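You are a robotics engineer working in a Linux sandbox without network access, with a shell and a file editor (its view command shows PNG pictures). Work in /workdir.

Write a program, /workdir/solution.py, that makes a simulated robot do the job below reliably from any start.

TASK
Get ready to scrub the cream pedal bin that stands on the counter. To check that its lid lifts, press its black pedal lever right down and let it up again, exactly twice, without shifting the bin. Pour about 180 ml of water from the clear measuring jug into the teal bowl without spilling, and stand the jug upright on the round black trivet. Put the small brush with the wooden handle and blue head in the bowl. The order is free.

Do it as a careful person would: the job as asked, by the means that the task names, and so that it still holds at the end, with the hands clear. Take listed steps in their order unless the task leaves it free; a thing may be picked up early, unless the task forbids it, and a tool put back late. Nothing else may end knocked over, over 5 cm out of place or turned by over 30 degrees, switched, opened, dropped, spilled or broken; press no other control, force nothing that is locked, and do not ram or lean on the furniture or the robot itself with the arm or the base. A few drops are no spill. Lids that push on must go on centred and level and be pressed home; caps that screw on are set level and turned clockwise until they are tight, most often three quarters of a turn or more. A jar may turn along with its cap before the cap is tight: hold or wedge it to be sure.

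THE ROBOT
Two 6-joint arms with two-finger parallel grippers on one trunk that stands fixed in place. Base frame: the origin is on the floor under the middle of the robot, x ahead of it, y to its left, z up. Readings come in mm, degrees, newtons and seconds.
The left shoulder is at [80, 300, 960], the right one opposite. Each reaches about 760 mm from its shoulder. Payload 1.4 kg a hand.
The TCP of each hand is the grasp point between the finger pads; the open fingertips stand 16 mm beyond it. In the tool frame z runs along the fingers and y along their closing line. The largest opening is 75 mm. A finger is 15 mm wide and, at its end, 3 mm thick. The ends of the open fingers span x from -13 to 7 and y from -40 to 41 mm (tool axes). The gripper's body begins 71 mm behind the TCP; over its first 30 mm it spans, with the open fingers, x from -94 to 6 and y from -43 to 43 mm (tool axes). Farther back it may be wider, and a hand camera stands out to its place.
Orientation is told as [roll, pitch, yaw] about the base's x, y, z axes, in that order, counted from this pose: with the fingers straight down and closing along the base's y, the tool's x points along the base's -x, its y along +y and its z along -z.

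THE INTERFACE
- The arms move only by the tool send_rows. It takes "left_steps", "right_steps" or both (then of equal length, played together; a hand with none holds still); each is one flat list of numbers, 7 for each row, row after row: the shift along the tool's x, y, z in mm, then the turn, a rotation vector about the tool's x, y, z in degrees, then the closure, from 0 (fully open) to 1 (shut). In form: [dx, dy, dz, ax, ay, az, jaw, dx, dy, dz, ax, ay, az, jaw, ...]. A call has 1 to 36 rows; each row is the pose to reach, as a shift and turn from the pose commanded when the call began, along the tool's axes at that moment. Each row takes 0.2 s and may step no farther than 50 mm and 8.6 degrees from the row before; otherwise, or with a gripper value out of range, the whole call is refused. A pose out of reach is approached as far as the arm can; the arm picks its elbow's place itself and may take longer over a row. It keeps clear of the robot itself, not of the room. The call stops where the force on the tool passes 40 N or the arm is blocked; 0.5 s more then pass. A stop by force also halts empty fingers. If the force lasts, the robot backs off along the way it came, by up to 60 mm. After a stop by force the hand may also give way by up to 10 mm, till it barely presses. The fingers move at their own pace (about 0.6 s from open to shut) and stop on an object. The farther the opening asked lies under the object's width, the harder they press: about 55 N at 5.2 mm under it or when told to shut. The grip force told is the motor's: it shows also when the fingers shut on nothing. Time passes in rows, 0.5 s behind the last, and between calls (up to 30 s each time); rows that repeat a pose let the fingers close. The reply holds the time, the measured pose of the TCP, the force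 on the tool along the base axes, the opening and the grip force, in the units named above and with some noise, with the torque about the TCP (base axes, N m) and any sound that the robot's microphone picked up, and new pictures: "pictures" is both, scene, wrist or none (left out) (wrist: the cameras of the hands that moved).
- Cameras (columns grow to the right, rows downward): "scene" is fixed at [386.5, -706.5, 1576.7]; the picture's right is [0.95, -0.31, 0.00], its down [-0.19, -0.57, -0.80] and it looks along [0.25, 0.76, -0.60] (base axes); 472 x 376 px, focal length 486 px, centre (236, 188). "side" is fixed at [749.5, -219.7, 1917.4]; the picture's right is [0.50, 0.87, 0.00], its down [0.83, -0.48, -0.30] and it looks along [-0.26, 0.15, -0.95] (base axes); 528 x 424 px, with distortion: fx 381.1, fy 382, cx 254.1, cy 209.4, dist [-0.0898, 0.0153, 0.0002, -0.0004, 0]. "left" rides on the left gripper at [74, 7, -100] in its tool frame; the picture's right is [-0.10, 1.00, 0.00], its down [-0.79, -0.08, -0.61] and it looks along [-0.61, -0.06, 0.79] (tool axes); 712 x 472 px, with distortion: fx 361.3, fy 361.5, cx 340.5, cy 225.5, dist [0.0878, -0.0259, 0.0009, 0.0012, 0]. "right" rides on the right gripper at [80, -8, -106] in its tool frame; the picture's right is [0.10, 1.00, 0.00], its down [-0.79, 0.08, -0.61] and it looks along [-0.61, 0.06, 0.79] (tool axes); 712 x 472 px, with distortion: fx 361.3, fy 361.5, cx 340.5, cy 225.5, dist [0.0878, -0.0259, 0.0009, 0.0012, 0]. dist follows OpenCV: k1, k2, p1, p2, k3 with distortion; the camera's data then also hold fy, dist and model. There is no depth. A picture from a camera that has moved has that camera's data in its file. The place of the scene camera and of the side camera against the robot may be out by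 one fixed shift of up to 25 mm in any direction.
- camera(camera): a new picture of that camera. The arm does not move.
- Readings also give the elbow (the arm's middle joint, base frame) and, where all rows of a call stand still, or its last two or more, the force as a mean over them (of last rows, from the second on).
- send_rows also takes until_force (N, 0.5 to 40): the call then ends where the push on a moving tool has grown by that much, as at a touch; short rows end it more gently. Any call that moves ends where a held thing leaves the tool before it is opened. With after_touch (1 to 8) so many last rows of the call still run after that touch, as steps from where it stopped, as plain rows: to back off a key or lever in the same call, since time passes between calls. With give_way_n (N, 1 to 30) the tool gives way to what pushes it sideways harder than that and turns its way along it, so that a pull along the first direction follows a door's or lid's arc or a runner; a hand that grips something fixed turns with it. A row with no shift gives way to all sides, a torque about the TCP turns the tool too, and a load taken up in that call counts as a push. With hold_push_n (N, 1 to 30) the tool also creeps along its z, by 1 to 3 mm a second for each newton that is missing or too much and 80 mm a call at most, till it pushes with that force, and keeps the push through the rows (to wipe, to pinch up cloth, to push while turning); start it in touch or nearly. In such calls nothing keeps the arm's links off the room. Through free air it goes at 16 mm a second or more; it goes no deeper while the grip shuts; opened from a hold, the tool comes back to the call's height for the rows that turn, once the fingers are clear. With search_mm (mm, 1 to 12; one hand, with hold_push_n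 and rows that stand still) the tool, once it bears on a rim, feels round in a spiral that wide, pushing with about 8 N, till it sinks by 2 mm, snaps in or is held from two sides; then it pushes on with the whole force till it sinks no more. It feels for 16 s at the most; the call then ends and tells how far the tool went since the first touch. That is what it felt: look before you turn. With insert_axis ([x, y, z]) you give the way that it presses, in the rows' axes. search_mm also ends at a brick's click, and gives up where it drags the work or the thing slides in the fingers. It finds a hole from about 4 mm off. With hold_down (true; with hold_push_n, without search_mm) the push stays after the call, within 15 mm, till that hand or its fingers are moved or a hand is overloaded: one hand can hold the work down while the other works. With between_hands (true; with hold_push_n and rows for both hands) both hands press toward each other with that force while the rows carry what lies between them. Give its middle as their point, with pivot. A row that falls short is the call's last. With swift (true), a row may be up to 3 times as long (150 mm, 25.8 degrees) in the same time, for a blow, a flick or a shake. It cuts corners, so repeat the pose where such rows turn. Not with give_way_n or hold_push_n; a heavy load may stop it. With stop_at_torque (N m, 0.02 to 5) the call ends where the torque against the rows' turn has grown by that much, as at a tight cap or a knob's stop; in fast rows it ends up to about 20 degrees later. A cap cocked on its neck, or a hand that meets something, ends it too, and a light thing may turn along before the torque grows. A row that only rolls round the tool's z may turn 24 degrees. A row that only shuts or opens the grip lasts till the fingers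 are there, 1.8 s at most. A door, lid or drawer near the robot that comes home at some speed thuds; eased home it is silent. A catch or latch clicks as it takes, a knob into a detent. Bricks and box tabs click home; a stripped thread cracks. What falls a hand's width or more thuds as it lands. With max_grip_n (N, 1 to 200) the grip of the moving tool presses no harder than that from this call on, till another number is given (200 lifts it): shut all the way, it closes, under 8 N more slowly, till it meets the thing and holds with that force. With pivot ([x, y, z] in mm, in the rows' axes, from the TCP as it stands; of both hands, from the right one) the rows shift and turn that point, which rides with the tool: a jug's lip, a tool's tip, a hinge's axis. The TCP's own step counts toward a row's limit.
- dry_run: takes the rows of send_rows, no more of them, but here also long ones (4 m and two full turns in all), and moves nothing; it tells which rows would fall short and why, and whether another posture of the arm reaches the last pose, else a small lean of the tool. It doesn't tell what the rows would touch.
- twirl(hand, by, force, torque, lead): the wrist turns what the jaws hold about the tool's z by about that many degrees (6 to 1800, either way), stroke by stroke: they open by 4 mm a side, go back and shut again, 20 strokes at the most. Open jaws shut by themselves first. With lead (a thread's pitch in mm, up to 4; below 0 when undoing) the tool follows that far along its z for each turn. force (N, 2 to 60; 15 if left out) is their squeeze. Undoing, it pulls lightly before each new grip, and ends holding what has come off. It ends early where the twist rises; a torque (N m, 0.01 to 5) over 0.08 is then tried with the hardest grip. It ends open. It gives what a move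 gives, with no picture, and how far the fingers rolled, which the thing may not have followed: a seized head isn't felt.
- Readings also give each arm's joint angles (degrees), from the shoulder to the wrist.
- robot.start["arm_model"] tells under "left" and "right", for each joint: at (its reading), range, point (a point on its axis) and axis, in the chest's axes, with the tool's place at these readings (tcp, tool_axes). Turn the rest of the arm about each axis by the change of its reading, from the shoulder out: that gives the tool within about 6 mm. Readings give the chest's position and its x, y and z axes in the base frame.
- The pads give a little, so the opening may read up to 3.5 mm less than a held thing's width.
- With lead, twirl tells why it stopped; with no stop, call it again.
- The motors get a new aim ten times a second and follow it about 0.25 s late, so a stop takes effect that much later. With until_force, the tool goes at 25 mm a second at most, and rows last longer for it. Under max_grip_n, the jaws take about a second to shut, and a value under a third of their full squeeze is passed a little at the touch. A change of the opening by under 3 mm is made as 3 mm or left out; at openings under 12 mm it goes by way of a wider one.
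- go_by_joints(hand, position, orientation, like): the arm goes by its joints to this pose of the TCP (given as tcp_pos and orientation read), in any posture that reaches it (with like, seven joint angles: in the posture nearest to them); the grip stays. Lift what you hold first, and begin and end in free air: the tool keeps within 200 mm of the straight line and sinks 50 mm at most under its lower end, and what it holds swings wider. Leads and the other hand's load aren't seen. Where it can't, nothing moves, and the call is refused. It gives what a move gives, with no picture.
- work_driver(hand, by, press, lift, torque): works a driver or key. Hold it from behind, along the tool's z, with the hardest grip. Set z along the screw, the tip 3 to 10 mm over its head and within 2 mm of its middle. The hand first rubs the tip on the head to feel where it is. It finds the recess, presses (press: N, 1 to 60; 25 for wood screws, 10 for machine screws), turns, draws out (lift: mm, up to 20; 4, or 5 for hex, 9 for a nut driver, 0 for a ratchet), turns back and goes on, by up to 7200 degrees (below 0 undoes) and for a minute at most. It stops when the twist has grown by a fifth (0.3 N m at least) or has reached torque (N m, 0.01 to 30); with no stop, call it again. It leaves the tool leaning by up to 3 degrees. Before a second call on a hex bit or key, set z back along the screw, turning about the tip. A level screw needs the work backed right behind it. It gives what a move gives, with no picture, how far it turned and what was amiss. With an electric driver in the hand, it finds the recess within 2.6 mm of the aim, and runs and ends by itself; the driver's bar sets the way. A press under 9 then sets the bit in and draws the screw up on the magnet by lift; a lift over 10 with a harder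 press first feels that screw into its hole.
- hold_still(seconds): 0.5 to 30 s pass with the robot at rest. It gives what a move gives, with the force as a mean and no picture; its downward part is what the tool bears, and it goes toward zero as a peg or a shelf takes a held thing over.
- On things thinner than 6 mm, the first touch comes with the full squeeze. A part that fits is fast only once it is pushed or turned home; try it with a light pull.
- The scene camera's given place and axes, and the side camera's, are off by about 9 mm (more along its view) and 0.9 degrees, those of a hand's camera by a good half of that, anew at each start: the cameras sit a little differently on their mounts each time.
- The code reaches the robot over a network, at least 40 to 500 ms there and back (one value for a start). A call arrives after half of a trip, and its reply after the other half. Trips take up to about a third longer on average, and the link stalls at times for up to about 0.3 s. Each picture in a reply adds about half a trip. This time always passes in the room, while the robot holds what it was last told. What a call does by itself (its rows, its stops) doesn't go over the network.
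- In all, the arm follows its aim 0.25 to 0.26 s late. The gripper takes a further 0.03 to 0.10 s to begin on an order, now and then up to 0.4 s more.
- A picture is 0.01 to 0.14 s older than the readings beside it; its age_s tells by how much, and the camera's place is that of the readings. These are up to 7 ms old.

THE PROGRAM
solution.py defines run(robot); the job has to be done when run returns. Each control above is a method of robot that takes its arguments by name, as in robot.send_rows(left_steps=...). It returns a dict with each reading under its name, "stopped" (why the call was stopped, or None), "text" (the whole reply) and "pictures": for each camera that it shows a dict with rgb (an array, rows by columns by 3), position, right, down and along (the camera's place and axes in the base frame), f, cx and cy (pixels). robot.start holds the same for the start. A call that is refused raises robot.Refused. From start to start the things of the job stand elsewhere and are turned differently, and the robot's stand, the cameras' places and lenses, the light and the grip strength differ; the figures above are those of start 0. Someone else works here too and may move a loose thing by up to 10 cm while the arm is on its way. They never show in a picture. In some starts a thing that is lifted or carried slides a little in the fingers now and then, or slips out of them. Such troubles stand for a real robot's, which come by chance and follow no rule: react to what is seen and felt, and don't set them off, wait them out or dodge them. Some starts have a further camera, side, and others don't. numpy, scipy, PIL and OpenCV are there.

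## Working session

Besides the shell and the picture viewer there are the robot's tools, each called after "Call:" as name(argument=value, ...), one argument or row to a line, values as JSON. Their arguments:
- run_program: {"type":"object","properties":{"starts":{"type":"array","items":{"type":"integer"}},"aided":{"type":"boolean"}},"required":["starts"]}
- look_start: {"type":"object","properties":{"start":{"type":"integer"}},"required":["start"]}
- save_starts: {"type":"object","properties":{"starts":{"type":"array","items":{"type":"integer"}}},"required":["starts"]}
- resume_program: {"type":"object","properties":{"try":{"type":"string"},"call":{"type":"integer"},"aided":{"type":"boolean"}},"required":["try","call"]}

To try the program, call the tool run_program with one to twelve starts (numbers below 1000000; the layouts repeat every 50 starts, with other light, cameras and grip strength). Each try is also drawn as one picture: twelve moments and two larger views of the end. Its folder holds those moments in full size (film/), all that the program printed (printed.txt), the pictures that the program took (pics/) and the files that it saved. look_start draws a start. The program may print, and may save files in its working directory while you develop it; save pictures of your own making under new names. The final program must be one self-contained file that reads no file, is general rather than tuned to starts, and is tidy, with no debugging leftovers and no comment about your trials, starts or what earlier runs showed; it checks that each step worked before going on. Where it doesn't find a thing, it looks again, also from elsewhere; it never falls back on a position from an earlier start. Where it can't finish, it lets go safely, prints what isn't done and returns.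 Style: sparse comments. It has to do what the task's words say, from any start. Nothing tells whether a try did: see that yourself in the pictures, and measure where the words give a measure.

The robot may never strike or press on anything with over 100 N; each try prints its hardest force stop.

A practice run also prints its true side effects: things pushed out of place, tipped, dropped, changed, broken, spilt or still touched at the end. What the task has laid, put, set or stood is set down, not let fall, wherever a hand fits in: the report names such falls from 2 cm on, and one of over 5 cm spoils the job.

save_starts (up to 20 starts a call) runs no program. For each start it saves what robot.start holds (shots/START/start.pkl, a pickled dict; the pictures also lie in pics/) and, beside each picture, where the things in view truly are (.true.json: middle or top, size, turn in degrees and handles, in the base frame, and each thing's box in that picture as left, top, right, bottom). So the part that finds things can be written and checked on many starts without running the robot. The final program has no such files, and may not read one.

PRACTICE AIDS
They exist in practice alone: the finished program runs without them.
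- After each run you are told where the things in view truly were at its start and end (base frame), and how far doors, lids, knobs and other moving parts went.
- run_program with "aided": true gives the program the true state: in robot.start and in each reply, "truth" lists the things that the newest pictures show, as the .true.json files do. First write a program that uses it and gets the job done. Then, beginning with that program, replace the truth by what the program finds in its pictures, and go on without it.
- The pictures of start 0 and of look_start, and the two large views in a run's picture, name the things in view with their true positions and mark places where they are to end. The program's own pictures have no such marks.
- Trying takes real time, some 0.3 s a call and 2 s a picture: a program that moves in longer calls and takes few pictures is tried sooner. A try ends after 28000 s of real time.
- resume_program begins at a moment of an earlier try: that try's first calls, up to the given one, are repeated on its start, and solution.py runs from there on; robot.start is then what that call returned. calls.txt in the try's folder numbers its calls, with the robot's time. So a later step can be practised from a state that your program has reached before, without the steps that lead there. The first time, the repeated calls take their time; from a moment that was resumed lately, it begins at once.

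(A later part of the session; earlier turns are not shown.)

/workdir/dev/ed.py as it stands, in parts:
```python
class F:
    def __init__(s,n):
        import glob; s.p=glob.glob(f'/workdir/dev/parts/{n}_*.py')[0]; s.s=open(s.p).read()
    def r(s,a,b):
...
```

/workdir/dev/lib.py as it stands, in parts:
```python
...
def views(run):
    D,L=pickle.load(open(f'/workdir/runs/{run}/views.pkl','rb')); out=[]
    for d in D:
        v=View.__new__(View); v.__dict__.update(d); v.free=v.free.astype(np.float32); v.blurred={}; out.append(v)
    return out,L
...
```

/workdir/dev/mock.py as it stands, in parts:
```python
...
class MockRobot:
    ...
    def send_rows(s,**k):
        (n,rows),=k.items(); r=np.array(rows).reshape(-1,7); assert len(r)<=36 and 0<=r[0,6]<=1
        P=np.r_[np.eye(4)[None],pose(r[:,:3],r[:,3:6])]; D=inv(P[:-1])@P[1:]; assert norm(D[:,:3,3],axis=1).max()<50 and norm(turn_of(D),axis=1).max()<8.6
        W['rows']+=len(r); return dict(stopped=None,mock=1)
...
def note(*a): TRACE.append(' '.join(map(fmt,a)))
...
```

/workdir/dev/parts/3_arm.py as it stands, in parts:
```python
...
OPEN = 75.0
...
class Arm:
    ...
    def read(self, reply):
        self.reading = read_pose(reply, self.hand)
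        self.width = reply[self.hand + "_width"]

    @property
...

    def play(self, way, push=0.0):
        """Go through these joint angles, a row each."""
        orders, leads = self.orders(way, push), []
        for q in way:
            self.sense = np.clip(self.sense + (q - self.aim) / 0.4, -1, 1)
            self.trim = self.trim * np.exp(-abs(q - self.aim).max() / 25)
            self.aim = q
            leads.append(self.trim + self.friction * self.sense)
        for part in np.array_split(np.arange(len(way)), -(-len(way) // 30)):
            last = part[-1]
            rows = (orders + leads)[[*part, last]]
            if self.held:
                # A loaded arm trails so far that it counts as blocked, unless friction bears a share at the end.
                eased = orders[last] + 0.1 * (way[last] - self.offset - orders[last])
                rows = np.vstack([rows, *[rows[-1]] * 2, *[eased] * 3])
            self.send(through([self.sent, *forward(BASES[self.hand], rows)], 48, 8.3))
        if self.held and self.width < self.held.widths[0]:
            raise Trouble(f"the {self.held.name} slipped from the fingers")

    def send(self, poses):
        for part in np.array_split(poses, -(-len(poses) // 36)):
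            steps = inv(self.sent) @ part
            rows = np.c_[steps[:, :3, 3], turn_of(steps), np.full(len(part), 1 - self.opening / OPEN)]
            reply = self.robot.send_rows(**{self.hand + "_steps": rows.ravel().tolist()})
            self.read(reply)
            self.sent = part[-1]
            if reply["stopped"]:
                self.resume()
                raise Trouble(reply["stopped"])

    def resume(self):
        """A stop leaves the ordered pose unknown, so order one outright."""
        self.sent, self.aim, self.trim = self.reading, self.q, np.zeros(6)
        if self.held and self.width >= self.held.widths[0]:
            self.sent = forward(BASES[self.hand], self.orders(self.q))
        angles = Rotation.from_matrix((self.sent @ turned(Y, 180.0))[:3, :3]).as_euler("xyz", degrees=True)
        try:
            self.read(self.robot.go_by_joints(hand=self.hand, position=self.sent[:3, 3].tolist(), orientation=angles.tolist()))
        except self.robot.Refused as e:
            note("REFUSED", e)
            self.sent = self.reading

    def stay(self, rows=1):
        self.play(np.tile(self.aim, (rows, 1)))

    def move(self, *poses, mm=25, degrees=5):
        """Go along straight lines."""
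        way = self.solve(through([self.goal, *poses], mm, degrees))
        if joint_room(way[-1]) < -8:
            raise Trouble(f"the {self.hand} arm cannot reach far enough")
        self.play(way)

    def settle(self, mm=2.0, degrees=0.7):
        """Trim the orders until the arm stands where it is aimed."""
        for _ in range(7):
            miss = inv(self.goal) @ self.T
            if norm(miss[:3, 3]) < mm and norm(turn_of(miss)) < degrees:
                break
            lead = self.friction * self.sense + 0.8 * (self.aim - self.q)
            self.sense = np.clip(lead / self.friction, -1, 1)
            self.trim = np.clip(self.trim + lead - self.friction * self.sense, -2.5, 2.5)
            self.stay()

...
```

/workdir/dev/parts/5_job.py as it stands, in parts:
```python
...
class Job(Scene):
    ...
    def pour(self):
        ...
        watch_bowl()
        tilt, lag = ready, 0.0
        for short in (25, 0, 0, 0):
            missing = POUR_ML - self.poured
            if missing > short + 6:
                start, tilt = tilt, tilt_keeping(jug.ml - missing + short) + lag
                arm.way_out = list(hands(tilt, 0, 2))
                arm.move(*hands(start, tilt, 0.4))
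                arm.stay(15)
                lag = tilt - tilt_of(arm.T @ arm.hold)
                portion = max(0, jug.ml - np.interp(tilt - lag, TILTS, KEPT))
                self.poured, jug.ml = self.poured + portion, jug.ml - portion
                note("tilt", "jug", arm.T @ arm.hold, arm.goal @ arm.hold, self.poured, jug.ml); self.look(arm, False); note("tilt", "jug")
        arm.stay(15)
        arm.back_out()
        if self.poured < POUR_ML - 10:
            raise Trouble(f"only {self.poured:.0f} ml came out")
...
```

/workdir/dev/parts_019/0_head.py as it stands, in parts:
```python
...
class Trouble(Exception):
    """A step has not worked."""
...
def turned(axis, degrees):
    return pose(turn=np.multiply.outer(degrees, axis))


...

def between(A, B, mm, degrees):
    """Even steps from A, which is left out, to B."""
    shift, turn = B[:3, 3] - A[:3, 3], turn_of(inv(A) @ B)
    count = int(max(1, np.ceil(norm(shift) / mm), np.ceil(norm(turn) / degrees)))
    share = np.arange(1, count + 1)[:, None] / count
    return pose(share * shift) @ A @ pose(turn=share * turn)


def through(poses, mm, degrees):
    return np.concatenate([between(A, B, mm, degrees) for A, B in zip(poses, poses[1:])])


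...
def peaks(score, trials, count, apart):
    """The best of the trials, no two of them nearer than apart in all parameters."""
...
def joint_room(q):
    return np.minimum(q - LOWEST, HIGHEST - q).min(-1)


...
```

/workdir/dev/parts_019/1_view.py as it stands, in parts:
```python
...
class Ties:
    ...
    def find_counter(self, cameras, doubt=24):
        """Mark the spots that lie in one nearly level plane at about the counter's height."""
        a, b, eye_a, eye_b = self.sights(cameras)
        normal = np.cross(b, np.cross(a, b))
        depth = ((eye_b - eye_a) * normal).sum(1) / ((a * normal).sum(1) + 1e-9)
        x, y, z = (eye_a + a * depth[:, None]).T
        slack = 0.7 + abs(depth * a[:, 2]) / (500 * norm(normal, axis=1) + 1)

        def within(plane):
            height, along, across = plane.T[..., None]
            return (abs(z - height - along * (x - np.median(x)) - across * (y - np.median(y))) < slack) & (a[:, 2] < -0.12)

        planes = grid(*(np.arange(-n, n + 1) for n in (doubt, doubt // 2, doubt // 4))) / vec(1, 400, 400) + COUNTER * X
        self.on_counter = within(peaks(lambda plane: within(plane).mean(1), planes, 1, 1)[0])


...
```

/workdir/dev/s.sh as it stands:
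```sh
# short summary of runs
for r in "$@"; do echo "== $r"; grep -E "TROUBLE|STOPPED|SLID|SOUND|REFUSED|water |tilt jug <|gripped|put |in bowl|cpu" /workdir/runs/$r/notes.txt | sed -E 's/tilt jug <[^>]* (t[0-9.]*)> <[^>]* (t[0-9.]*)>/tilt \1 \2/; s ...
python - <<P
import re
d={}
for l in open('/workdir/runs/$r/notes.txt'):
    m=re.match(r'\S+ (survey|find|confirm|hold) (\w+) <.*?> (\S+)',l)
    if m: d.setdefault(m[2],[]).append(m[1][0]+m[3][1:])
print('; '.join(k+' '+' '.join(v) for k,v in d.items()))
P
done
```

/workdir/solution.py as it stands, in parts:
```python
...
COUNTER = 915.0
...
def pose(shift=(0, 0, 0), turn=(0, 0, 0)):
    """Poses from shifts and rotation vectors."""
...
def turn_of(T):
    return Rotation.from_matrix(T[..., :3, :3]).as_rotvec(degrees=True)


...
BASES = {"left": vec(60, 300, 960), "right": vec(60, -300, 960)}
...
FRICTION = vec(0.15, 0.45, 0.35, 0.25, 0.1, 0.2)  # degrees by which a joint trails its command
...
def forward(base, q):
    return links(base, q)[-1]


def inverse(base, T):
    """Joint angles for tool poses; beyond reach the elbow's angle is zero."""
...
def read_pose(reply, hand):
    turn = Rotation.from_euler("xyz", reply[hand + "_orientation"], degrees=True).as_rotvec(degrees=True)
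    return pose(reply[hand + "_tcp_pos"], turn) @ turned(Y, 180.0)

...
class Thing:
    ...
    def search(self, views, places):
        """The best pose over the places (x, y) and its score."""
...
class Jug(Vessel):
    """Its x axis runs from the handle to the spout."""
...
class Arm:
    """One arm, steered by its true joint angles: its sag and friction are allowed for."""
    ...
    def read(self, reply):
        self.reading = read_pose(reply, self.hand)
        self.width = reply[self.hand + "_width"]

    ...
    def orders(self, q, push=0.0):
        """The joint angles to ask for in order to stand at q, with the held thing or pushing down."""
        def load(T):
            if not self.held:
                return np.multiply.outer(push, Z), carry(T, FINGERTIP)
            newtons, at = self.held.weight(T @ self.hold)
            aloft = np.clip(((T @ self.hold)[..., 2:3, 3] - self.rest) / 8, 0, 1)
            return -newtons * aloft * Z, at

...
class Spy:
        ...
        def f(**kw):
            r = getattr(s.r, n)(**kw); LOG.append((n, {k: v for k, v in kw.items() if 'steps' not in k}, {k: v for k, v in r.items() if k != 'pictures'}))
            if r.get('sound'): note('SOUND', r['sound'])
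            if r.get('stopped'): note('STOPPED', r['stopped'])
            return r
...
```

```bash
cd /workdir; sed -n 11,20p runs/027_start26/out.txt | cut -c60-230; python - <<'E'
import sys; sys.path.insert(0,'/workdir'); sys.dont_write_bytecode=True
from solution import *
import pickle
V,L=pickle.load(open('runs/020_start26/views.pkl','rb'))
R=read_pose(L[85][2],'right'); B=BASES['right']
for h in (0,21,61,111): print(h, inverse(B,pose(h*Z)@R).round(1))
E
```

```text
  -0.25] None 9.7 t: 211.7|left_tcp_pos: [419.2, 243.1, 1135.0]|left_orientation: [0.4, -41.7, -29.7]|left_ft_force: [1.9, -1.0,
08 -0.57] None 9.7 t: 212.7|left_tcp_pos: [419.2, 243.2, 1135.0]|left_orientation: [0.4, -41.7, -29.7]|left_ft_force: [2.7, -1.0,
-0.09 -0.68] None 9.7 t: 213.8|left_tcp_pos: [419.2, 243.2, 1135.0]|left_orientation: [0.4, -41.7, -29.7]|left_ft_force: [1.4, -1.2,
-1.16 -3.19] stopped (right hand): the force on the tool passed its limit at 40 N (the readings are from after the stop); the commanded pose is now the measured one 9.7 t:
-1.91 -2.02] stopped (right hand): the force on the tool passed its limit at 40 N (the readings are from after the stop); the commanded pose is now the measured one 9.7 t:
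62 -3.09 -3.94] stopped (right hand): the force on the tool passed its limit at 40 N (the readings are from after the stop); the commanded pose is now the measured one 9.7
31 -2.49 -2.92] stopped (right hand): the force on the tool passed its limit at 40 N (the readings are from after the stop); the commanded pose is now the measured one 9.7
5  -2.35 -2.73] stopped (right hand): the force on the tool passed its limit at 40 N (the readings are from after the stop); the commanded pose is now the measured one 9.7
.9  -0.58] None 9.7 t: 221.4|left_tcp_pos: [419.0, 242.1, 1134.5]|left_orientation: [0.4, -41.7, -29.8]|left_ft_force: [-0.2, 0.3,
6 -0.82 -1.82] stopped (right hand): the force on the tool passed its limit at 40 N (the readings are from after the stop); the commanded pose is now the measured one 9.7 
0 [14.2 38.3 52.7 16.4  1.4  4.8]
21 [14.2 38.5 47.7 21.3  1.4  4.8]
61 [14.2 40.6 34.9 31.9  1.4  4.8]
111 [14.2 53.   0.  54.5  1.4  4.8]
```

```bash
cd /workdir; python - <<'E'
import pickle, numpy as np
np.set_printoptions(precision=1, suppress=True, linewidth=150)
D=pickle.load(open('runs/026_start26/d.pkl','rb'))
for i in range(0,72,12):
    print(D[i][:2])
    for m in range(3): print('   ', ['up','stay','down'][m], ' '.join('%s%.0f/%.1f(%.0f)'%('B' if d[3] else '', d[4][0], d[4][1], d[5]) for d in D[i:i+12] if d[2]==m))
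D=pickle.load(open('runs/025_start26/d.pkl','rb')); print(len(D), D[0])
E
sed -n '/^def run(robot):/,/^def fmt/p' runs/025_start26/solution.py | tail -32 | head -30
```

```text
(2.4, 1)
    up 43/7.4(-10) 40/7.1(-6) 40/7.0(-6) 47/7.7(-12)
    stay 44/7.6(-10) 47/8.3(-13) 50/8.4(-16) 49/8.1(-15)
    down 46/7.8(-12) 47/8.0(-13) B63/11.0(-28) 45/7.6(-11)
(2.0, 1)
    up 42/7.4(-4) 44/7.5(-7) 44/7.6(-7) 40/7.3(-3)
    stay 44/7.8(-6) 49/8.2(-12) 45/7.8(-8) 49/8.1(-12)
    down 47/7.9(-9) 48/7.8(-10) B66/11.5(-28) 51/8.6(-13)
(2.0, 3)
    up 45/7.7(-7) 44/7.5(-6) B85/15.0(-45) 42/7.6(-5)
    stay 44/7.7(-7) 43/7.7(-6) 49/8.4(-12) B87/15.3(-48)
    down B66/11.4(-27) 49/8.4(-11) B62/11.1(-24) 50/8.5(-12)
(1.5, 1)
    up 50/8.3(-8) 43/7.6(-2) 45/7.7(-3) 46/7.8(-4)
    stay 48/8.2(-6) 44/8.0(-3) 49/8.1(-7) 48/8.1(-6)
    down 52/8.5(-10) 50/8.3(-8) 52/8.3(-10) 54/8.6(-12)
(1.0, 1)
    up 51/8.4(-5) B85/15.0(-37) 47/8.1(-1) 50/8.2(-4)
    stay 50/8.5(-4) B95/16.2(-48) 50/8.4(-4) 51/8.6(-5)
    down 56/8.9(-9) 56/8.9(-10) B72/11.9(-24) B72/12.0(-24)
(0.5, 1)
    up 50/8.2(0) 52/8.6(-2) B88/15.4(-36) 51/8.4(0)
    stay 51/8.3(-0) 52/8.7(-2) 64/9.9(-13) 51/8.5(-0)
    down B76/12.6(-24) B77/12.4(-25) B76/12.6(-24) 59/9.4(-8)
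84 (0, array([ 0. , -0.7, -2. , -4.3,  0.8,  1.9]), array([58.5,  9.2,  0.1, -2. , -2. , -5. ,  1. ,  2.2]), array([49.7,  8.3,  0.1, -1.2, -2. , -4.9,  0.8,  2.1]), {'stopped': None, 'text': 't: 201.2\nleft_tcp_pos: [419.4, 242.9, 1135.0]\nleft_orientation: [0.5, -41.7, -29.7]\nleft_ft_force: [1.5, -0.6, 0.8]\nleft_torque: [0.02, -0.03, 0.1]\nleft_width: 75.0\nleft_gripper_force: 0.1\nleft_joint angles: [3.9, 1.0, 0.0, 73.8, 66.3, 73.6, -19.9]\nleft_elbow: [84.8, 298.0, 1223.9]\nright_tcp_pos: [689.5, -134.0, 1060.6]\nright_orientation: [15.4, -71.6, -0.6]\nright_ft_force: [-13.5, -3.3, -9.8]\nright_torque: [-0.38, -0.31, -0.06]\nright_width: 9.7\nright_gripper_force: 56.8\nright_joint angles: [14.1, 38.2, 0.0, 63.7, 5.7, 88.6, 4.6]\nright_elbow: [237.8, -255.1, 1167.0]\nchest position: [-0.2, -0.1, 960.0]\nchest axes: [[1.0, 0.0, -0.0001], [0.0, 1.0, 0.0], [0.0001, 0.0, 1.0]]\nstops so far: 2', 't': 201.2, 'left_tcp_pos': [419.4, 242.9, 1135.0], 'left_orientation': [0.5, -41.7, -29.7], 'left_ft_force': [1.5, -0.6, 0.8], 'left_torque': [0.02, -0.03, 0.1], 'left_width': 75.0, 'left_gripper_force': 0.1, 'left_joint angles': [3.9, 1.0, 0.0, 73.8, 66.3, 73.6, -19.9], 'left_elbow': [84.8, 298.0, 1223.9], 'right_tcp_pos': [689.5, -134.0, 1060.6], 'right_orientation': [15.4, -71.6, -0.6], 'right_ft_force': [-13.5, -3.3, -9.8], 'right_torque': [-0.38, -0.31, -0.06], 'right_width': 9.7, 'right_gripper_force': 56.8, 'right_joint angles': [14.1, 38.2, 0.0, 63.7, 5.7, 88.6, 4.6], 'right_elbow': [237.8, -255.1, 1167.0], 'chest position': [-0.2, -0.1, 960.0], 'chest axes': [[1.0, 0.0, -0.0001], [0.0, 1.0, 0.0], [0.0001, 0.0, 1.0]], 'stops so far': 2}, {'stopped': None, 'text': "t: 202.8\nleft_tcp_pos: [419.4, 243.0, 1135.0]\nleft_orientation: [0.4, -41.7, -29.7]\nleft_ft_force: [0.5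, -1.1, 0.4]\nleft_mean force: [1.55, -0.96, 1.05]\nleft_torque: [0.06, -0.04, 0.05]\nleft_width: 75.0\nleft_gripper_force: 0.1\nleft_joint angles: [3.9, 1.0, 0.0, 73.8, 66.3, 73.6, -19.9]\nleft_elbow: [84.8, 298.0, 1223.9]\nright_tcp_pos: [690.0, -133.5, 1057.3]\nright_orientation: [14.9, -70.9, -0.1]\nright_ft_force: [-7.2, -2.1, -6.2]\nright_mean force: [-7.96, -1.44, -5.98]\nright_torque: [-0.43, -0.17, -0.05]\nright_width: 9.7\nright_gripper_force: 57.1\nright_joint angles: [14.1, 38.9, 0.0, 62.8, 6.9, 88.6, 4.6]\nright_elbow: [239.9, -255.0, 1166.0]\nright joints allow a turn about the tool's z of: [110.0, -120.0]\nchest position: [-0.2, -0.1, 960.0]\nchest axes: [[1.0, 0.0, -0.0001], [0.0, 1.0, 0.0], [0.0001, 0.0, 1.0]]\nstops so far: 2", 't': 202.8, 'left_tcp_pos': [419.4, 243.0, 1135.0], 'left_orientation': [0.4, -41.7, -29.7], 'left_ft_force': [0.5, -1.1, 0.4], 'left_mean force': [1.55, -0.96, 1.05], 'left_torque': [0.06, -0.04, 0.05], 'left_width': 75.0, 'left_gripper_force': 0.1, 'left_joint angles': [3.9, 1.0, 0.0, 73.8, 66.3, 73.6, -19.9], 'left_elbow': [84.8, 298.0, 1223.9], 'right_tcp_pos': [690.0, -133.5, 1057.3], 'right_orientation': [14.9, -70.9, -0.1], 'right_ft_force': [-7.2, -2.1, -6.2], 'right_mean force': [-7.96, -1.44, -5.98], 'right_torque': [-0.43, -0.17, -0.05], 'right_width': 9.7, 'right_gripper_force': 57.1, 'right_joint angles': [14.1, 38.9, 0.0, 62.8, 6.9, 88.6, 4.6], 'right_elbow': [239.9, -255.0, 1166.0], "right joints allow a turn about the tool's z of": [110.0, -120.0], 'chest position': [-0.2, -0.1, 960.0], 'chest axes': [[1.0, 0.0, -0.0001], [0.0, 1.0, 0.0], [0.0001, 0.0, 1.0]], 'stops so far': 2})
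    def sync(T):
        a = Rotation.from_matrix((T @ turned(Y, 180.0))[:3, :3]).as_euler("xyz", degrees=True)
        r = robot.r.go_by_joints(hand="right", position=T[:3, 3].tolist(), orientation=a.tolist()); S[0] = T
        return r
    def send(P, jaw=None, **kw):
        st = inv(S[0]) @ P; rows = np.c_[st[:, :3, 3], turn_of(st), np.ones(len(P)) if jaw is None else jaw]; S[0] = P[-1]
        return robot.r.send_rows(right_steps=rows.ravel().tolist(), **kw)
    def err(r):
        T = read_pose(r, "right"); d = inv(T) @ S[0]
        return np.r_[norm(d[:3, 3]), norm(turn_of(d)), inverse(B, S[0]) - inverse(B, T)]
    mid = vec(0, -2.1, -1.25, -5.3, 1, 2); D = []
    m0 = inverse(B, pose(15 * Z) @ R)
    for k in range(84):
        r0 = sync(forward(B, m0 + mid))
        e = mid + vec(0, 1.5, 1.1, 1.1, .6, .6) * rnd.uniform(-1, 1, 6); opt = k % 7
        kw = [{}, dict(swift=True), dict(until_force=40), dict(stop_at_torque=5), dict(give_way_n=30), dict(jaw=[.96, .96, .96, 1]), {}][opt]
        Q = m0 + np.array([(mid + e) / 2, e, e, e])
        if opt == 6: Q[2, 0] += 1.0
        e0 = err(r0)
        try: r = send(forward(B, Q), **kw)
        except robot.Refused as x: note(opt, x); continue
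        D.append((opt, e, e0, err(r), {k: v for k, v in r0.items() if k != 'pictures'}, {k: v for k, v in r.items() if k != 'pictures'}))
    pickle.dump(D, open('d.pkl', 'wb')); robot.hold_still(seconds=0.5)


def fmt(a):
def run(robot):
    t = time.process_time()
    try: _run(Spy(robot))
    finally:
```

```bash
cd /workdir; cat > dev/trail.py <<'E'
import sys; sys.path.insert(0,'/workdir'); sys.dont_write_bytecode=True
from solution import *
import pickle, glob, re, os
for d in sys.argv[1:]:
    if not os.path.exists(d+'/views.pkl'): continue
    V,L=pickle.load(open(d+'/views.pkl','rb'))
    N=open(d+'/notes.txt').read()
    m=re.search(r'water jug (\S+)',N)
    if not m: continue
    t=re.search(r'(\d+)/\d+ (tilt|portion)',N); end=int(t[1])-2 if t else 1e9
    jug=Jug(); jug.ml=float(m[1]); out=[]
    for n,(c,k,r) in enumerate(L[:int(end)]):
        if k.get('held')!='jug': continue
        a=Arm.__new__(Arm); a.hand=k['hand']; a.base=k['base']; a.held=jug; a.hold=k['hold']; a.rest=COUNTER; a.read(r)
        a.offset=k['q']-a.joints
        o=a.orders(k['aim']); e=inv(forward(BASES[a.hand],o))@forward(a.base,k['aim'])
        e2=inv(forward(BASES[a.hand],o+k['trim']+FRICTION*k['sense']))@forward(a.base,k['q'])
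        out.append((norm(e[:3,3]),norm(turn_of(e)),norm(e2[:3,3]),norm(turn_of(e2)),c=='go_by_joints'))
    out=np.array(out)
    if len(out): print(d[5:], jug.ml, len(out), 'pred', out[:,:2].max(0).round(1), 'actual', out[out[:,4]==0,2:4].max(0).round(1), 'blocked', out[out[:,4]>0,:2].round(1).tolist())
E
python dev/trail.py runs/01[2-9]* runs/020*
```

```text
014_start0 248.7 9 pred [61.9 12.4] actual [72.4 13.3] blocked []
014_start8 255.7 9 pred [39.5  7.7] actual [47.4  8.6] blocked []
019_start17 256.6 19 pred [69.2 12.9] actual [86.6 14.6] blocked [[65.1, 11.9]]
019_start24 295.1 9 pred [59.3 12.9] actual [72.3 13.8] blocked []
019_start26 298.4 17 pred [88.3 18.4] actual [96.8 18.8] blocked [[64.8, 14.7], [53.9, 11.2]]
019_start5 230.9 11 pred [54.  10.3] actual [61.  10.4] blocked []
020_start102 229.4 8 pred [61.7 11.4] actual [74.4 12.7] blocked []
020_start26 300.0 10 pred [81.5 17.1] actual [95.8 17.4] blocked [[41.4, 10.4], [64.0, 12.7], [64.8, 12.8]]
020_start29 265.6 10 pred [66.6 12.9] actual [77.5 13.7] blocked []
020_start55 295.9 10 pred [63.4 11.4] actual [75.8 12.2] blocked []
```

```bash
cd /workdir; python - <<'E'
import sys; sys.path.insert(0,'/workdir/dev')
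from ed import F
f=F(3)
s=open('dev/parts/3_arm.py').read()
a=s.index('    def play(self'); b=s.index('    def stay(self')
s=s[:a]+'''    def play(self, way, push=0.0):
        """Go through these joint angles, a row each."""
        leads = []
        for q in way:
            self.sense = np.clip(self.sense + (q - self.aim) / 0.4, -1, 1)
            self.trim = self.trim * np.exp(-abs(q - self.aim).max() / 25)
            self.aim = q
            leads.append(self.trim + self.friction * self.sense)
        poses = forward(BASES[self.hand], self.orders(way, push) + leads)
        if self.held and not within(poses, forward(self.base, way), 60, 11.5).all():
            # At the end of its rows, an arm that sags this far would count as blocked and give way.
            for T in poses[:-1]:
                if not within(self.sent, T, 6, 1.1):
                    self.go(T)
            self.go(poses[-1])
        else:
            self.send(*poses, poses[-1])
        if self.held and self.width < self.held.widths[0]:
            raise Trouble(f"the {self.held.name} slipped from the fingers")

    def send(self, *poses):
        poses = through([self.sent, *poses], 48, 8.3)
        for part in np.array_split(poses, -(-len(poses) // 36)):
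            steps = inv(self.sent) @ part
            rows = np.c_[steps[:, :3, 3], turn_of(steps), np.full(len(part), 1 - self.opening / OPEN)]
            self.arrive(part[-1], self.robot.send_rows(**{self.hand + "_steps": rows.ravel().tolist()}))

    def go(self, T):
        try:
            self.arrive(T, self.by_joints(T))
        except self.robot.Refused as e:
            note("REFUSED", e)
            self.send(T)

    def by_joints(self, T):
        angles = Rotation.from_matrix((T @ turned(Y, 180.0))[:3, :3]).as_euler("xyz", degrees=True)
        return self.robot.go_by_joints(hand=self.hand, position=T[:3, 3].tolist(), orientation=angles.tolist(), like=self.posture)

    def arrive(self, T, reply):
        self.read(reply)
        self.sent = T
        if reply["stopped"]:
            self.resume()
            raise Trouble(reply["stopped"])

    def resume(self):
        """A stop leaves the ordered pose unknown, so order one outright."""
        self.sent, self.aim, self.trim = self.reading, self.q, np.zeros(6)
        loaded = self.held and self.width >= self.held.widths[0]
        T = forward(BASES[self.hand], self.orders(self.q)) if loaded else self.reading
        with suppress(self.robot.Refused):
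            reply = self.by_joints(T)
            self.read(reply)
            self.sent = self.reading if reply["stopped"] else T

    def wait(self, seconds):
        self.read(self.robot.hold_still(seconds=seconds))

'''+s[b:]
s=s.replace('''        self.width = reply[self.hand + "_width"]
''','''        self.width, self.posture = reply[self.hand + "_width"], list(reply[self.hand + "_joint angles"])
''')
s=s.replace('''            miss = inv(self.goal) @ self.T
            if norm(miss[:3, 3]) < mm and norm(turn_of(miss)) < degrees:
''','''            if within(self.goal, self.T, mm, degrees):
''')
s=s.replace("if joint_room(way[-1]) < -8:","if joint_room(way[-1]) < -5:")
open('dev/parts/3_arm.py','w').write(s)
F(0).r('''def between(A, B''','''def within(A, B, mm, degrees):
    change = inv(A) @ B
    return (norm(change[..., :3, 3], axis=-1) < mm) & (norm(turn_of(change), axis=-1) < degrees)


def between(A, B''')
s=open('dev/parts/1_view.py').read().replace('def within(plane)','def lying_in(plane)').replace('within(peaks(lambda plane: within(plane)','lying_in(peaks(lambda plane: lying_in(plane)'); open('dev/parts/1_view.py','w').write(s)
s=open('dev/parts/5_job.py').read().replace('arm.stay(15)','arm.wait(3.5)'); open('dev/parts/5_job.py','w').write(s)
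E
grep -n "within" dev/parts/*.py | cut -c1-140; sh dev/build.sh
```

```text
dev/parts/0_head.py:93:def within(A, B, mm, degrees):
dev/parts/3_arm.py:91:        if self.held and not within(poses, forward(self.base, way), 60, 11.5).all():
dev/parts/3_arm.py:94:                if not within(self.sent, T, 6, 1.1):
dev/parts/3_arm.py:153:            if within(self.goal, self.T, mm, degrees):
```

Call:
run_program(
  starts=[26,17,58,77],
  aided=true,
)

```text
start 26: the program ran to its end; ended at 414 s after 245 calls; force stops 0; side effects: none; picture: runs/028_start26/film.png
truly, at the start (base frame, mm): pedal middle [570.0, 350.0, 954.0], turned to -0.0 degrees (shut 0.0, open 6.0); measuring jug middle [730.0, -65.0, 987.0], turned -90.0 degrees; teal bowl middle [630.0, 130.0, 949.0], turned -90.0 degrees; trivet top [544.0, -167.0, 933.0], turned -90.0 degrees; pastry brush middle [550.0, 52.0, 921.0], turned 0.0 degrees; trivet middle [544.0, -167.0, 924.0], turned -90.0 degrees; mushroom gills middle [563.0, -434.0, 940.0], turned -90.0 degrees; mushroom gills middle [571.0, -424.0, 940.0], turned -90.0 degrees; mushroom gills middle [562.0, -456.0, 940.0], turned -90.0 degrees; mushroom gills middle [590.0, -421.0, 940.0], turned -90.0 degrees; mushroom gills middle [566.0, -472.0, 940.0], turned -90.0 degrees; portobello mushroom middle [590.0, -450.0, 933.0], turned -90.0 degrees; mushroom gills middle [609.0, -424.0, 940.0], turned -90.0 degrees; mushroom stem middle [590.0, -450.0, 951.0], turned -90.0 degrees; mushroom gills middle [578.0, -478.0, 940.0], turned -90.0 degrees; mushroom gills middle [617.0, -434.0, 940.0], turned -90.0 degrees
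truly, at the end (base frame, mm): pedal middle [570.0, 350.0, 954.0], turned to -0.0 degrees (shut 0.0, open 6.0); measuring jug middle [553.0, -183.0, 1005.0], turned -71.0 degrees; teal bowl middle [630.0, 130.0, 949.0], turned -90.0 degrees; trivet top [544.0, -167.0, 933.0], turned -90.0 degrees; pastry brush middle [588.0, 146.0, 978.0], turned -19.0 degrees; mushroom gills middle [562.0, -456.0, 940.0], turned -90.0 degrees; mushroom gills middle [563.0, -434.0, 940.0], turned -90.0 degrees; mushroom gills middle [566.0, -472.0, 940.0], turned -90.0 degrees; mushroom gills middle [571.0, -424.0, 940.0], turned -90.0 degrees; mushroom gills middle [578.0, -478.0, 940.0], turned -90.0 degrees; mushroom stem middle [590.0, -450.0, 951.0], turned -90.0 degrees; mushroom gills middle [590.0, -421.0, 940.0], turned -90.0 degrees; portobello mushroom middle [590.0, -450.0, 933.0], turned -90.0 degrees; mushroom gills middle [602.0, -478.0, 940.0], turned -90.0 degrees; mushroom gills middle [609.0, -424.0, 940.0], turned -90.0 degrees; mushroom gills middle [614.0, -472.0, 940.0], turned -90.0 degrees
truly, parts that move: pedal turns from 0 (shut) to 6 (open) degrees: -0 at the start, -0 to 6.5 on the way, -0 at the end; pedal bin lid turns from 0 (shut) to 94 (open) degrees: -0 at the start, -0 to -0 on the way, -0 at the end; top kitchen unit drawer slides from 0 (shut) to 635 (open) mm: 0 at the start, 0 to 0 on the way, 0 at the end

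start 17: the program ran to its end; ended at 397 s after 206 calls; force stops 0; side effects: none; picture: runs/028_start17/film.png
truly, at the start (base frame, mm): pedal middle [570.0, 250.0, 954.0], turned to -0.0 degrees (shut 0.0, open 6.0); measuring jug middle [728.0, -207.0, 987.0], turned -95.0 degrees; teal bowl middle [630.0, 30.0, 949.0], turned -90.0 degrees; trivet top [534.0, -174.0, 933.0], turned -1.0 degrees; pastry brush middle [550.0, -48.0, 921.0], turned 0.0 degrees; trivet middle [534.0, -174.0, 924.0], turned -1.0 degrees; pedal bin middle [720.0, 250.0, 1087.0], turned -90.0 degrees; mushroom gills middle [571.0, -524.0, 940.0], turned -90.0 degrees; mushroom gills middle [563.0, -534.0, 940.0], turned -90.0 degrees; mushroom gills middle [590.0, -521.0, 940.0], turned -90.0 degrees; mushroom gills middle [609.0, -524.0, 940.0], turned -90.0 degrees; portobello mushroom middle [590.0, -550.0, 933.0], turned -90.0 degrees; mushroom stem middle [590.0, -550.0, 951.0], turned -90.0 degrees; mushroom gills middle [617.0, -534.0, 940.0], turned -90.0 degrees; top kitchen unit drawer middle [788.0, 244.0, 790.0], slid to 0.0 (shut 0.0, open 635.0); mushroom gills middle [618.0, -556.0, 940.0], turned -90.0 degrees
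truly, at the end (base frame, mm): pedal middle [570.0, 250.0, 954.0], turned to -0.0 degrees (shut 0.0, open 6.0); measuring jug middle [541.0, -201.0, 1005.0], turned -101.0 degrees; teal bowl middle [630.0, 30.0, 949.0], turned -90.0 degrees; trivet top [534.0, -174.0, 933.0], turned -1.0 degrees; pastry brush middle [584.0, 58.0, 977.0], turned -29.0 degrees; mushroom gills middle [563.0, -534.0, 940.0], turned -90.0 degrees; mushroom gills middle [562.0, -556.0, 940.0], turned -90.0 degrees; mushroom gills middle [571.0, -524.0, 940.0], turned -90.0 degrees; mushroom gills middle [566.0, -572.0, 940.0], turned -90.0 degrees; mushroom gills middle [590.0, -521.0, 940.0], turned -90.0 degrees; mushroom stem middle [590.0, -550.0, 951.0], turned -90.0 degrees; mushroom gills middle [578.0, -578.0, 940.0], turned -90.0 degrees; portobello mushroom middle [590.0, -550.0, 933.0], turned -90.0 degrees; mushroom gills middle [609.0, -524.0, 940.0], turned -90.0 degrees; mushroom gills middle [602.0, -578.0, 940.0], turned -90.0 degrees; mushroom gills middle [617.0, -534.0, 940.0], turned -90.0 degrees
truly, parts that move: pedal turns from 0 (shut) to 6 (open) degrees: -0 at the start, -0 to 6.5 on the way, -0 at the end; top kitchen unit drawer slides from 0 (shut) to 635 (open) mm: 0 at the start, 0 to 0 on the way, 0 at the end; left pot cupboard door turns from 0 (shut) to 108 (open) degrees: 0 at the start, 0 to 0 on the way, 0 at the end; pedal bin lid turns from 0 (shut) to 94 (open) degrees: -0 at the start, -0 to -0 on the way, -0 at the end; second kitchen unit drawer slides from 0 (shut) to 635 (open) mm: 0 at the start, 0 to 0 on the way, 0 at the end

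start 58: the program ran to its end; ended at 360 s after 157 calls; force stops 0; side effects: none; picture: runs/028_start58/film.png
truly, at the start (base frame, mm): pedal middle [470.0, 250.0, 954.0], turned to -0.0 degrees (shut 0.0, open 6.0); measuring jug middle [617.0, -169.0, 987.0], turned 89.0 degrees; teal bowl middle [530.0, 30.0, 949.0], turned -90.0 degrees; trivet top [439.0, -214.0, 933.0], turned 83.0 degrees; pastry brush middle [450.0, -48.0, 921.0], turned 0.0 degrees; trivet middle [439.0, -214.0, 924.0], turned 83.0 degrees; mushroom gills middle [471.0, -524.0, 940.0], turned -90.0 degrees; mushroom gills middle [463.0, -534.0, 940.0], turned -90.0 degrees; mushroom gills middle [490.0, -521.0, 940.0], turned -90.0 degrees; mushroom gills middle [462.0, -556.0, 940.0], turned -90.0 degrees; mushroom gills middle [509.0, -524.0, 940.0], turned -90.0 degrees; mushroom gills middle [466.0, -572.0, 940.0], turned -90.0 degrees; portobello mushroom middle [490.0, -550.0, 933.0], turned -90.0 degrees; mushroom stem middle [490.0, -550.0, 951.0], turned -90.0 degrees; mushroom gills middle [517.0, -534.0, 940.0], turned -90.0 degrees; mushroom gills middle [478.0, -578.0, 940.0], turned -90.0 degrees
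truly, at the end (base frame, mm): pedal middle [470.0, 250.0, 954.0], turned to -0.0 degrees (shut 0.0, open 6.0); measuring jug middle [425.0, -205.0, 1005.0], turned 139.0 degrees; teal bowl middle [530.0, 30.0, 949.0], turned -90.0 degrees; trivet top [439.0, -214.0, 933.0], turned 83.0 degrees; pastry brush middle [491.0, 52.0, 977.0], turned -30.0 degrees; mushroom gills middle [463.0, -534.0, 940.0], turned -90.0 degrees; mushroom gills middle [471.0, -524.0, 940.0], turned -90.0 degrees; mushroom gills middle [462.0, -556.0, 940.0], turned -90.0 degrees; mushroom gills middle [490.0, -521.0, 940.0], turned -90.0 degrees; mushroom gills middle [466.0, -572.0, 940.0], turned -90.0 degrees; mushroom stem middle [490.0, -550.0, 951.0], turned -90.0 degrees; portobello mushroom middle [490.0, -550.0, 933.0], turned -90.0 degrees; mushroom gills middle [509.0, -524.0, 940.0], turned -90.0 degrees; mushroom gills middle [478.0, -578.0, 940.0], turned -90.0 degrees; mushroom gills middle [517.0, -534.0, 940.0], turned -90.0 degrees; mushroom gills middle [502.0, -578.0, 940.0], turned -90.0 degrees
truly, parts that move: pedal turns from 0 (shut) to 6 (open) degrees: -0 at the start, -0 to 6.5 on the way, -0 at the end; pedal bin lid turns from 0 (shut) to 94 (open) degrees: -0 at the start, -0 to -0 on the way, -0 at the end; front right burner knob turns from 0 (shut) to 190 (open) degrees: 0 at the start, 0 to 0 on the way, 0 at the end; top kitchen unit drawer slides from 0 (shut) to 635 (open) mm: 0 at the start, 0 to 0 on the way, 0 at the end; second kitchen unit drawer slides from 0 (shut) to 635 (open) mm: 0 at the start, 0 to 0 on the way, 0 at the end; back right burner knob turns from 0 (shut) to 190 (open) degrees: 0 at the start, 0 to 0 on the way, 0 at the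 end

start 77: the program ran to its end; ended at 316 s after 142 calls; force stops 0; side effects: none; picture: runs/028_start77/film.png
truly, at the start (base frame, mm): pedal middle [420.0, 200.0, 954.0], turned to -0.0 degrees (shut 0.0, open 6.0); measuring jug middle [580.0, -215.0, 987.0], turned -90.0 degrees; teal bowl middle [480.0, -20.0, 949.0], turned -90.0 degrees; trivet top [397.0, -240.0, 933.0], turned -2.0 degrees; pastry brush middle [400.0, -98.0, 921.0], turned 0.0 degrees; mushroom gills middle [413.0, -584.0, 940.0], turned -90.0 degrees; mushroom gills middle [421.0, -574.0, 940.0], turned -90.0 degrees; mushroom gills middle [412.0, -606.0, 940.0], turned -90.0 degrees; mushroom gills middle [440.0, -571.0, 940.0], turned -90.0 degrees; mushroom gills middle [416.0, -622.0, 940.0], turned -90.0 degrees; mushroom stem middle [440.0, -600.0, 951.0], turned -90.0 degrees; mushroom gills middle [459.0, -574.0, 940.0], turned -90.0 degrees; portobello mushroom middle [440.0, -600.0, 933.0], turned -90.0 degrees; mushroom gills middle [428.0, -628.0, 940.0], turned -90.0 degrees; mushroom gills middle [467.0, -584.0, 940.0], turned -90.0 degrees; pedal bin middle [570.0, 200.0, 1087.0], turned -90.0 degrees
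truly, at the end (base frame, mm): pedal middle [420.0, 200.0, 954.0], turned to -0.0 degrees (shut 0.0, open 6.0); measuring jug middle [408.0, -249.0, 1005.0], turned -43.0 degrees; teal bowl middle [480.0, -20.0, 949.0], turned -90.0 degrees; trivet top [397.0, -240.0, 933.0], turned -2.0 degrees; pastry brush middle [446.0, 11.0, 977.0], turned -41.0 degrees; trivet middle [397.0, -240.0, 924.0], turned -2.0 degrees; mushroom gills middle [421.0, -574.0, 940.0], turned -90.0 degrees; mushroom gills middle [413.0, -584.0, 940.0], turned -90.0 degrees; mushroom gills middle [440.0, -571.0, 940.0], turned -90.0 degrees; mushroom gills middle [412.0, -606.0, 940.0], turned -90.0 degrees; mushroom gills middle [459.0, -574.0, 940.0], turned -90.0 degrees; mushroom stem middle [440.0, -600.0, 951.0], turned -90.0 degrees; front right burner knob middle [424.0, 570.0, 848.0], turned to 0.0 degrees (shut 0.0, open 190.0); mushroom gills middle [416.0, -622.0, 940.0], turned -90.0 degrees; portobello mushroom middle [440.0, -600.0, 933.0], turned -90.0 degrees; mushroom gills middle [467.0, -584.0, 940.0], turned -90.0 degrees
truly, parts that move: pedal turns from 0 (shut) to 6 (open) degrees: -0 at the start, -0 to 6.5 on the way, -0 at the end; pedal bin lid turns from 0 (shut) to 94 (open) degrees: -0 at the start, -0 to 68.2 on the way, -0 at the end; front right burner knob turns from 0 (shut) to 190 (open) degrees: 0 at the start, 0 to 0 on the way, 0 at the end; top kitchen unit drawer slides from 0 (shut) to 635 (open) mm: 0 at the start, 0 to 0 on the way, 0 at the end; second kitchen unit drawer slides from 0 (shut) to 635 (open) mm: 0 at the start, 0 to 0 on the way, 0 at the end; kitchen timer dial turns from 0 (shut) to 355 (open) degrees: 0 at the start, 0 to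 0 on the way, 0 at the end
```

```bash
cd /workdir; sh dev/s.sh 028_start26 028_start17 028_start58 028_start77
```

```text
== 028_start26
53/17 water jug 300.8 42.2 0.30 0.15 11.7 
66/19 gripped jug 9.7 <-94.3 8.2 81.2 y88.2 t111.8> TRUE<730 -48 916 y91 t1>
129/25 tilt t69.5 t69.5 154.4 146.4 TRUE<655 8 1064 y-73 t70>
133/26 tilt t71.3 t71.5 178.5 122.3 TRUE<654 10 1066 y-74 t72>
196/31 put jug <533.9 -168.6 934.2 y110.1 t0.6> TRUE<547 -167 934 y109 t1>
204/34 water jug 112.5 17.3 0.33 0.12 2.1 
208/36 water bowl 195.4 30.5 0.53 0.17 1.2 
226/42 gripped brush 16.0 <-141.9 0.7 17.5 y180.0 t134.5> TRUE<624 51 916 y-1 t0>
235/45 put brush <642.9 117.3 949.5 y-20.0 t19.1> TRUE<655 123 950 y-19 t19>
243/48 inbowl 0.41 [0.23 0.35 0.51 0.55] [43.1 -14.1 23.7] TRUE<653 124 946 y-19 t21>
245/48 cpu 54 time 414.2 
bin s.34 f.42 c.39 c.41; bowl s.38 f.40 c.39 c.39 c.39 f.39 f.40 c.37; trivet s.43 f.39; brush s.40 f.40 c.43 c.42 h.29 h.30; jug s.42 f.43 c.36 c.41 h.26 h.22 h.26 h.31 h.30 f.43
== 028_start17
59/17 water jug 256.6 36.8 0.31 0.17 12.6 
72/19 gripped jug 9.6 <-95.4 7.5 84.2 y88.0 t111.7> TRUE<729 -191 916 y85 t0>
137/25 tilt t73.2 t73.0 157.3 99.2 TRUE<667 -78 1065 y-74 t74>
140/26 tilt t75.3 t75.1 179.6 77.0 TRUE<666 -75 1069 y-76 t76>
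155/31 put jug <535.5 -181.3 934.2 y79.8 t0.6> TRUE<543 -185 933 y79 t1>
163/34 water jug 69.9 11.5 0.32 0.12 2.1 
167/36 water bowl 182.0 29.4 0.48 0.15 1.2 
184/42 gripped brush 16.2 <-157.8 0.7 17.9 y179.7 t129.2> TRUE<624 -48 916 y0 t0>
196/45 put brush <641.9 17.7 945.1 y-30.2 t19.3> TRUE<646 24 949 y-29 t20>
204/48 inbowl 0.31 [0.21 0.34 0.31 0.40] [29.3 -12.2 9.0] TRUE<641 26 937 y-29 t28>
206/48 cpu 57 time 396.4 
bin s.35 f.32 c.36 c.36; bowl s.37 f.36 c.38 c.39 c.38 f.36 f.36 c.38; trivet s.45 f.41; brush s.37 f.43 c.37 c.30 h.29 h.27; jug s.40 f.40 c.36 c.34 h.23 h.22 h.23 h.23 h.21 f.41
== 028_start58
52/17 water jug 281.1 39.8 0.28 0.15 9.5 
69/19 gripped jug 9.6 <-94.3 -8.2 83.0 y-86.8 t111.8> TRUE<618 -186 916 y-91 t1>
84/25 tilt t71.0 t71.0 154.7 126.4 TRUE<433 81 1063 y148 t71>
87/26 tilt t73.0 t73.0 180.5 100.6 TRUE<434 79 1065 y147 t73>
104/31 put jug <442.1 -218.4 933.4 y-40.2 t0.4> TRUE<436 -216 933 y-41 t0>
112/34 water jug 103.7 16.1 0.36 0.12 1.9 
116/36 water bowl 174.7 28.8 0.56 0.17 1.2 
138/42 gripped brush 16.0 <-141.5 0.8 17.2 y179.8 t140.0> TRUE<524 -48 916 y0 t0>
147/45 put brush <551.6 10.6 945.3 y-30.0 t19.6> TRUE<551 16 947 y-30 t20>
155/48 inbowl 0.40 [0.24 0.33 0.49 0.54] [37.7 -21.8 22.4] TRUE<551 17 946 y-30 t20>
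157/48 cpu 57 time 359.8 
bin s.35 f.37 c.35 c.40; bowl s.38 f.35 c.37 c.31 c.21 c.21 f.36 f.37 c.34; trivet s.43 f.40; brush s.37 f.42 c.41 c.41 h.33 h.32; jug s.32 f.40 c.28 c.36 h.36 h.31 h.34 h.37 h.36 f.36
== 028_start77
55/17 water jug 237.5 34.3 0.30 0.16 10.8 
65/19 gripped jug 9.7 <-94.0 8.6 84.0 y87.8 t111.2> TRUE<580 -198 916 y90 t1>
79/25 tilt t74.3 t74.8 149.9 87.6 TRUE<546 -106 1065 y-53 t75>
82/26 tilt t77.4 t77.9 180.1 57.4 TRUE<544 -101 1071 y-57 t78>
95/31 put jug <406.6 -230.9 934.0 y139.8 t0.7> TRUE<396 -238 934 y137 t0>
103/34 water jug 58.8 10.0 0.32 0.13 2.1 
107/36 water bowl 184.5 29.6 0.58 0.18 1.2 
124/42 gripped brush 16.0 <-139.3 0.1 17.8 y179.9 t144.7> TRUE<474 -98 916 y0 t0>
132/45 put brush <503.3 -26.6 946.9 y-40.3 t19.4> TRUE<499 -35 947 y-41 t20>
140/48 inbowl 0.41 [0.24 0.35 0.53 0.53] [35.3 -27.4 20.7] TRUE<497 -34 943 y-41 t23>
142/48 cpu 58 time 315.9 
bin s.38 f.33 c.38 c.42; bowl s.38 f.38 c.38 c.38 c.38 f.37 f.37 c.30; trivet s.44 f.44; brush s.36 f.39 c.43 c.42 h.36 h.34; jug s.43 f.42 c.35 c.40 h.28 h.26 h.29 h.24 h.29 f.40
```

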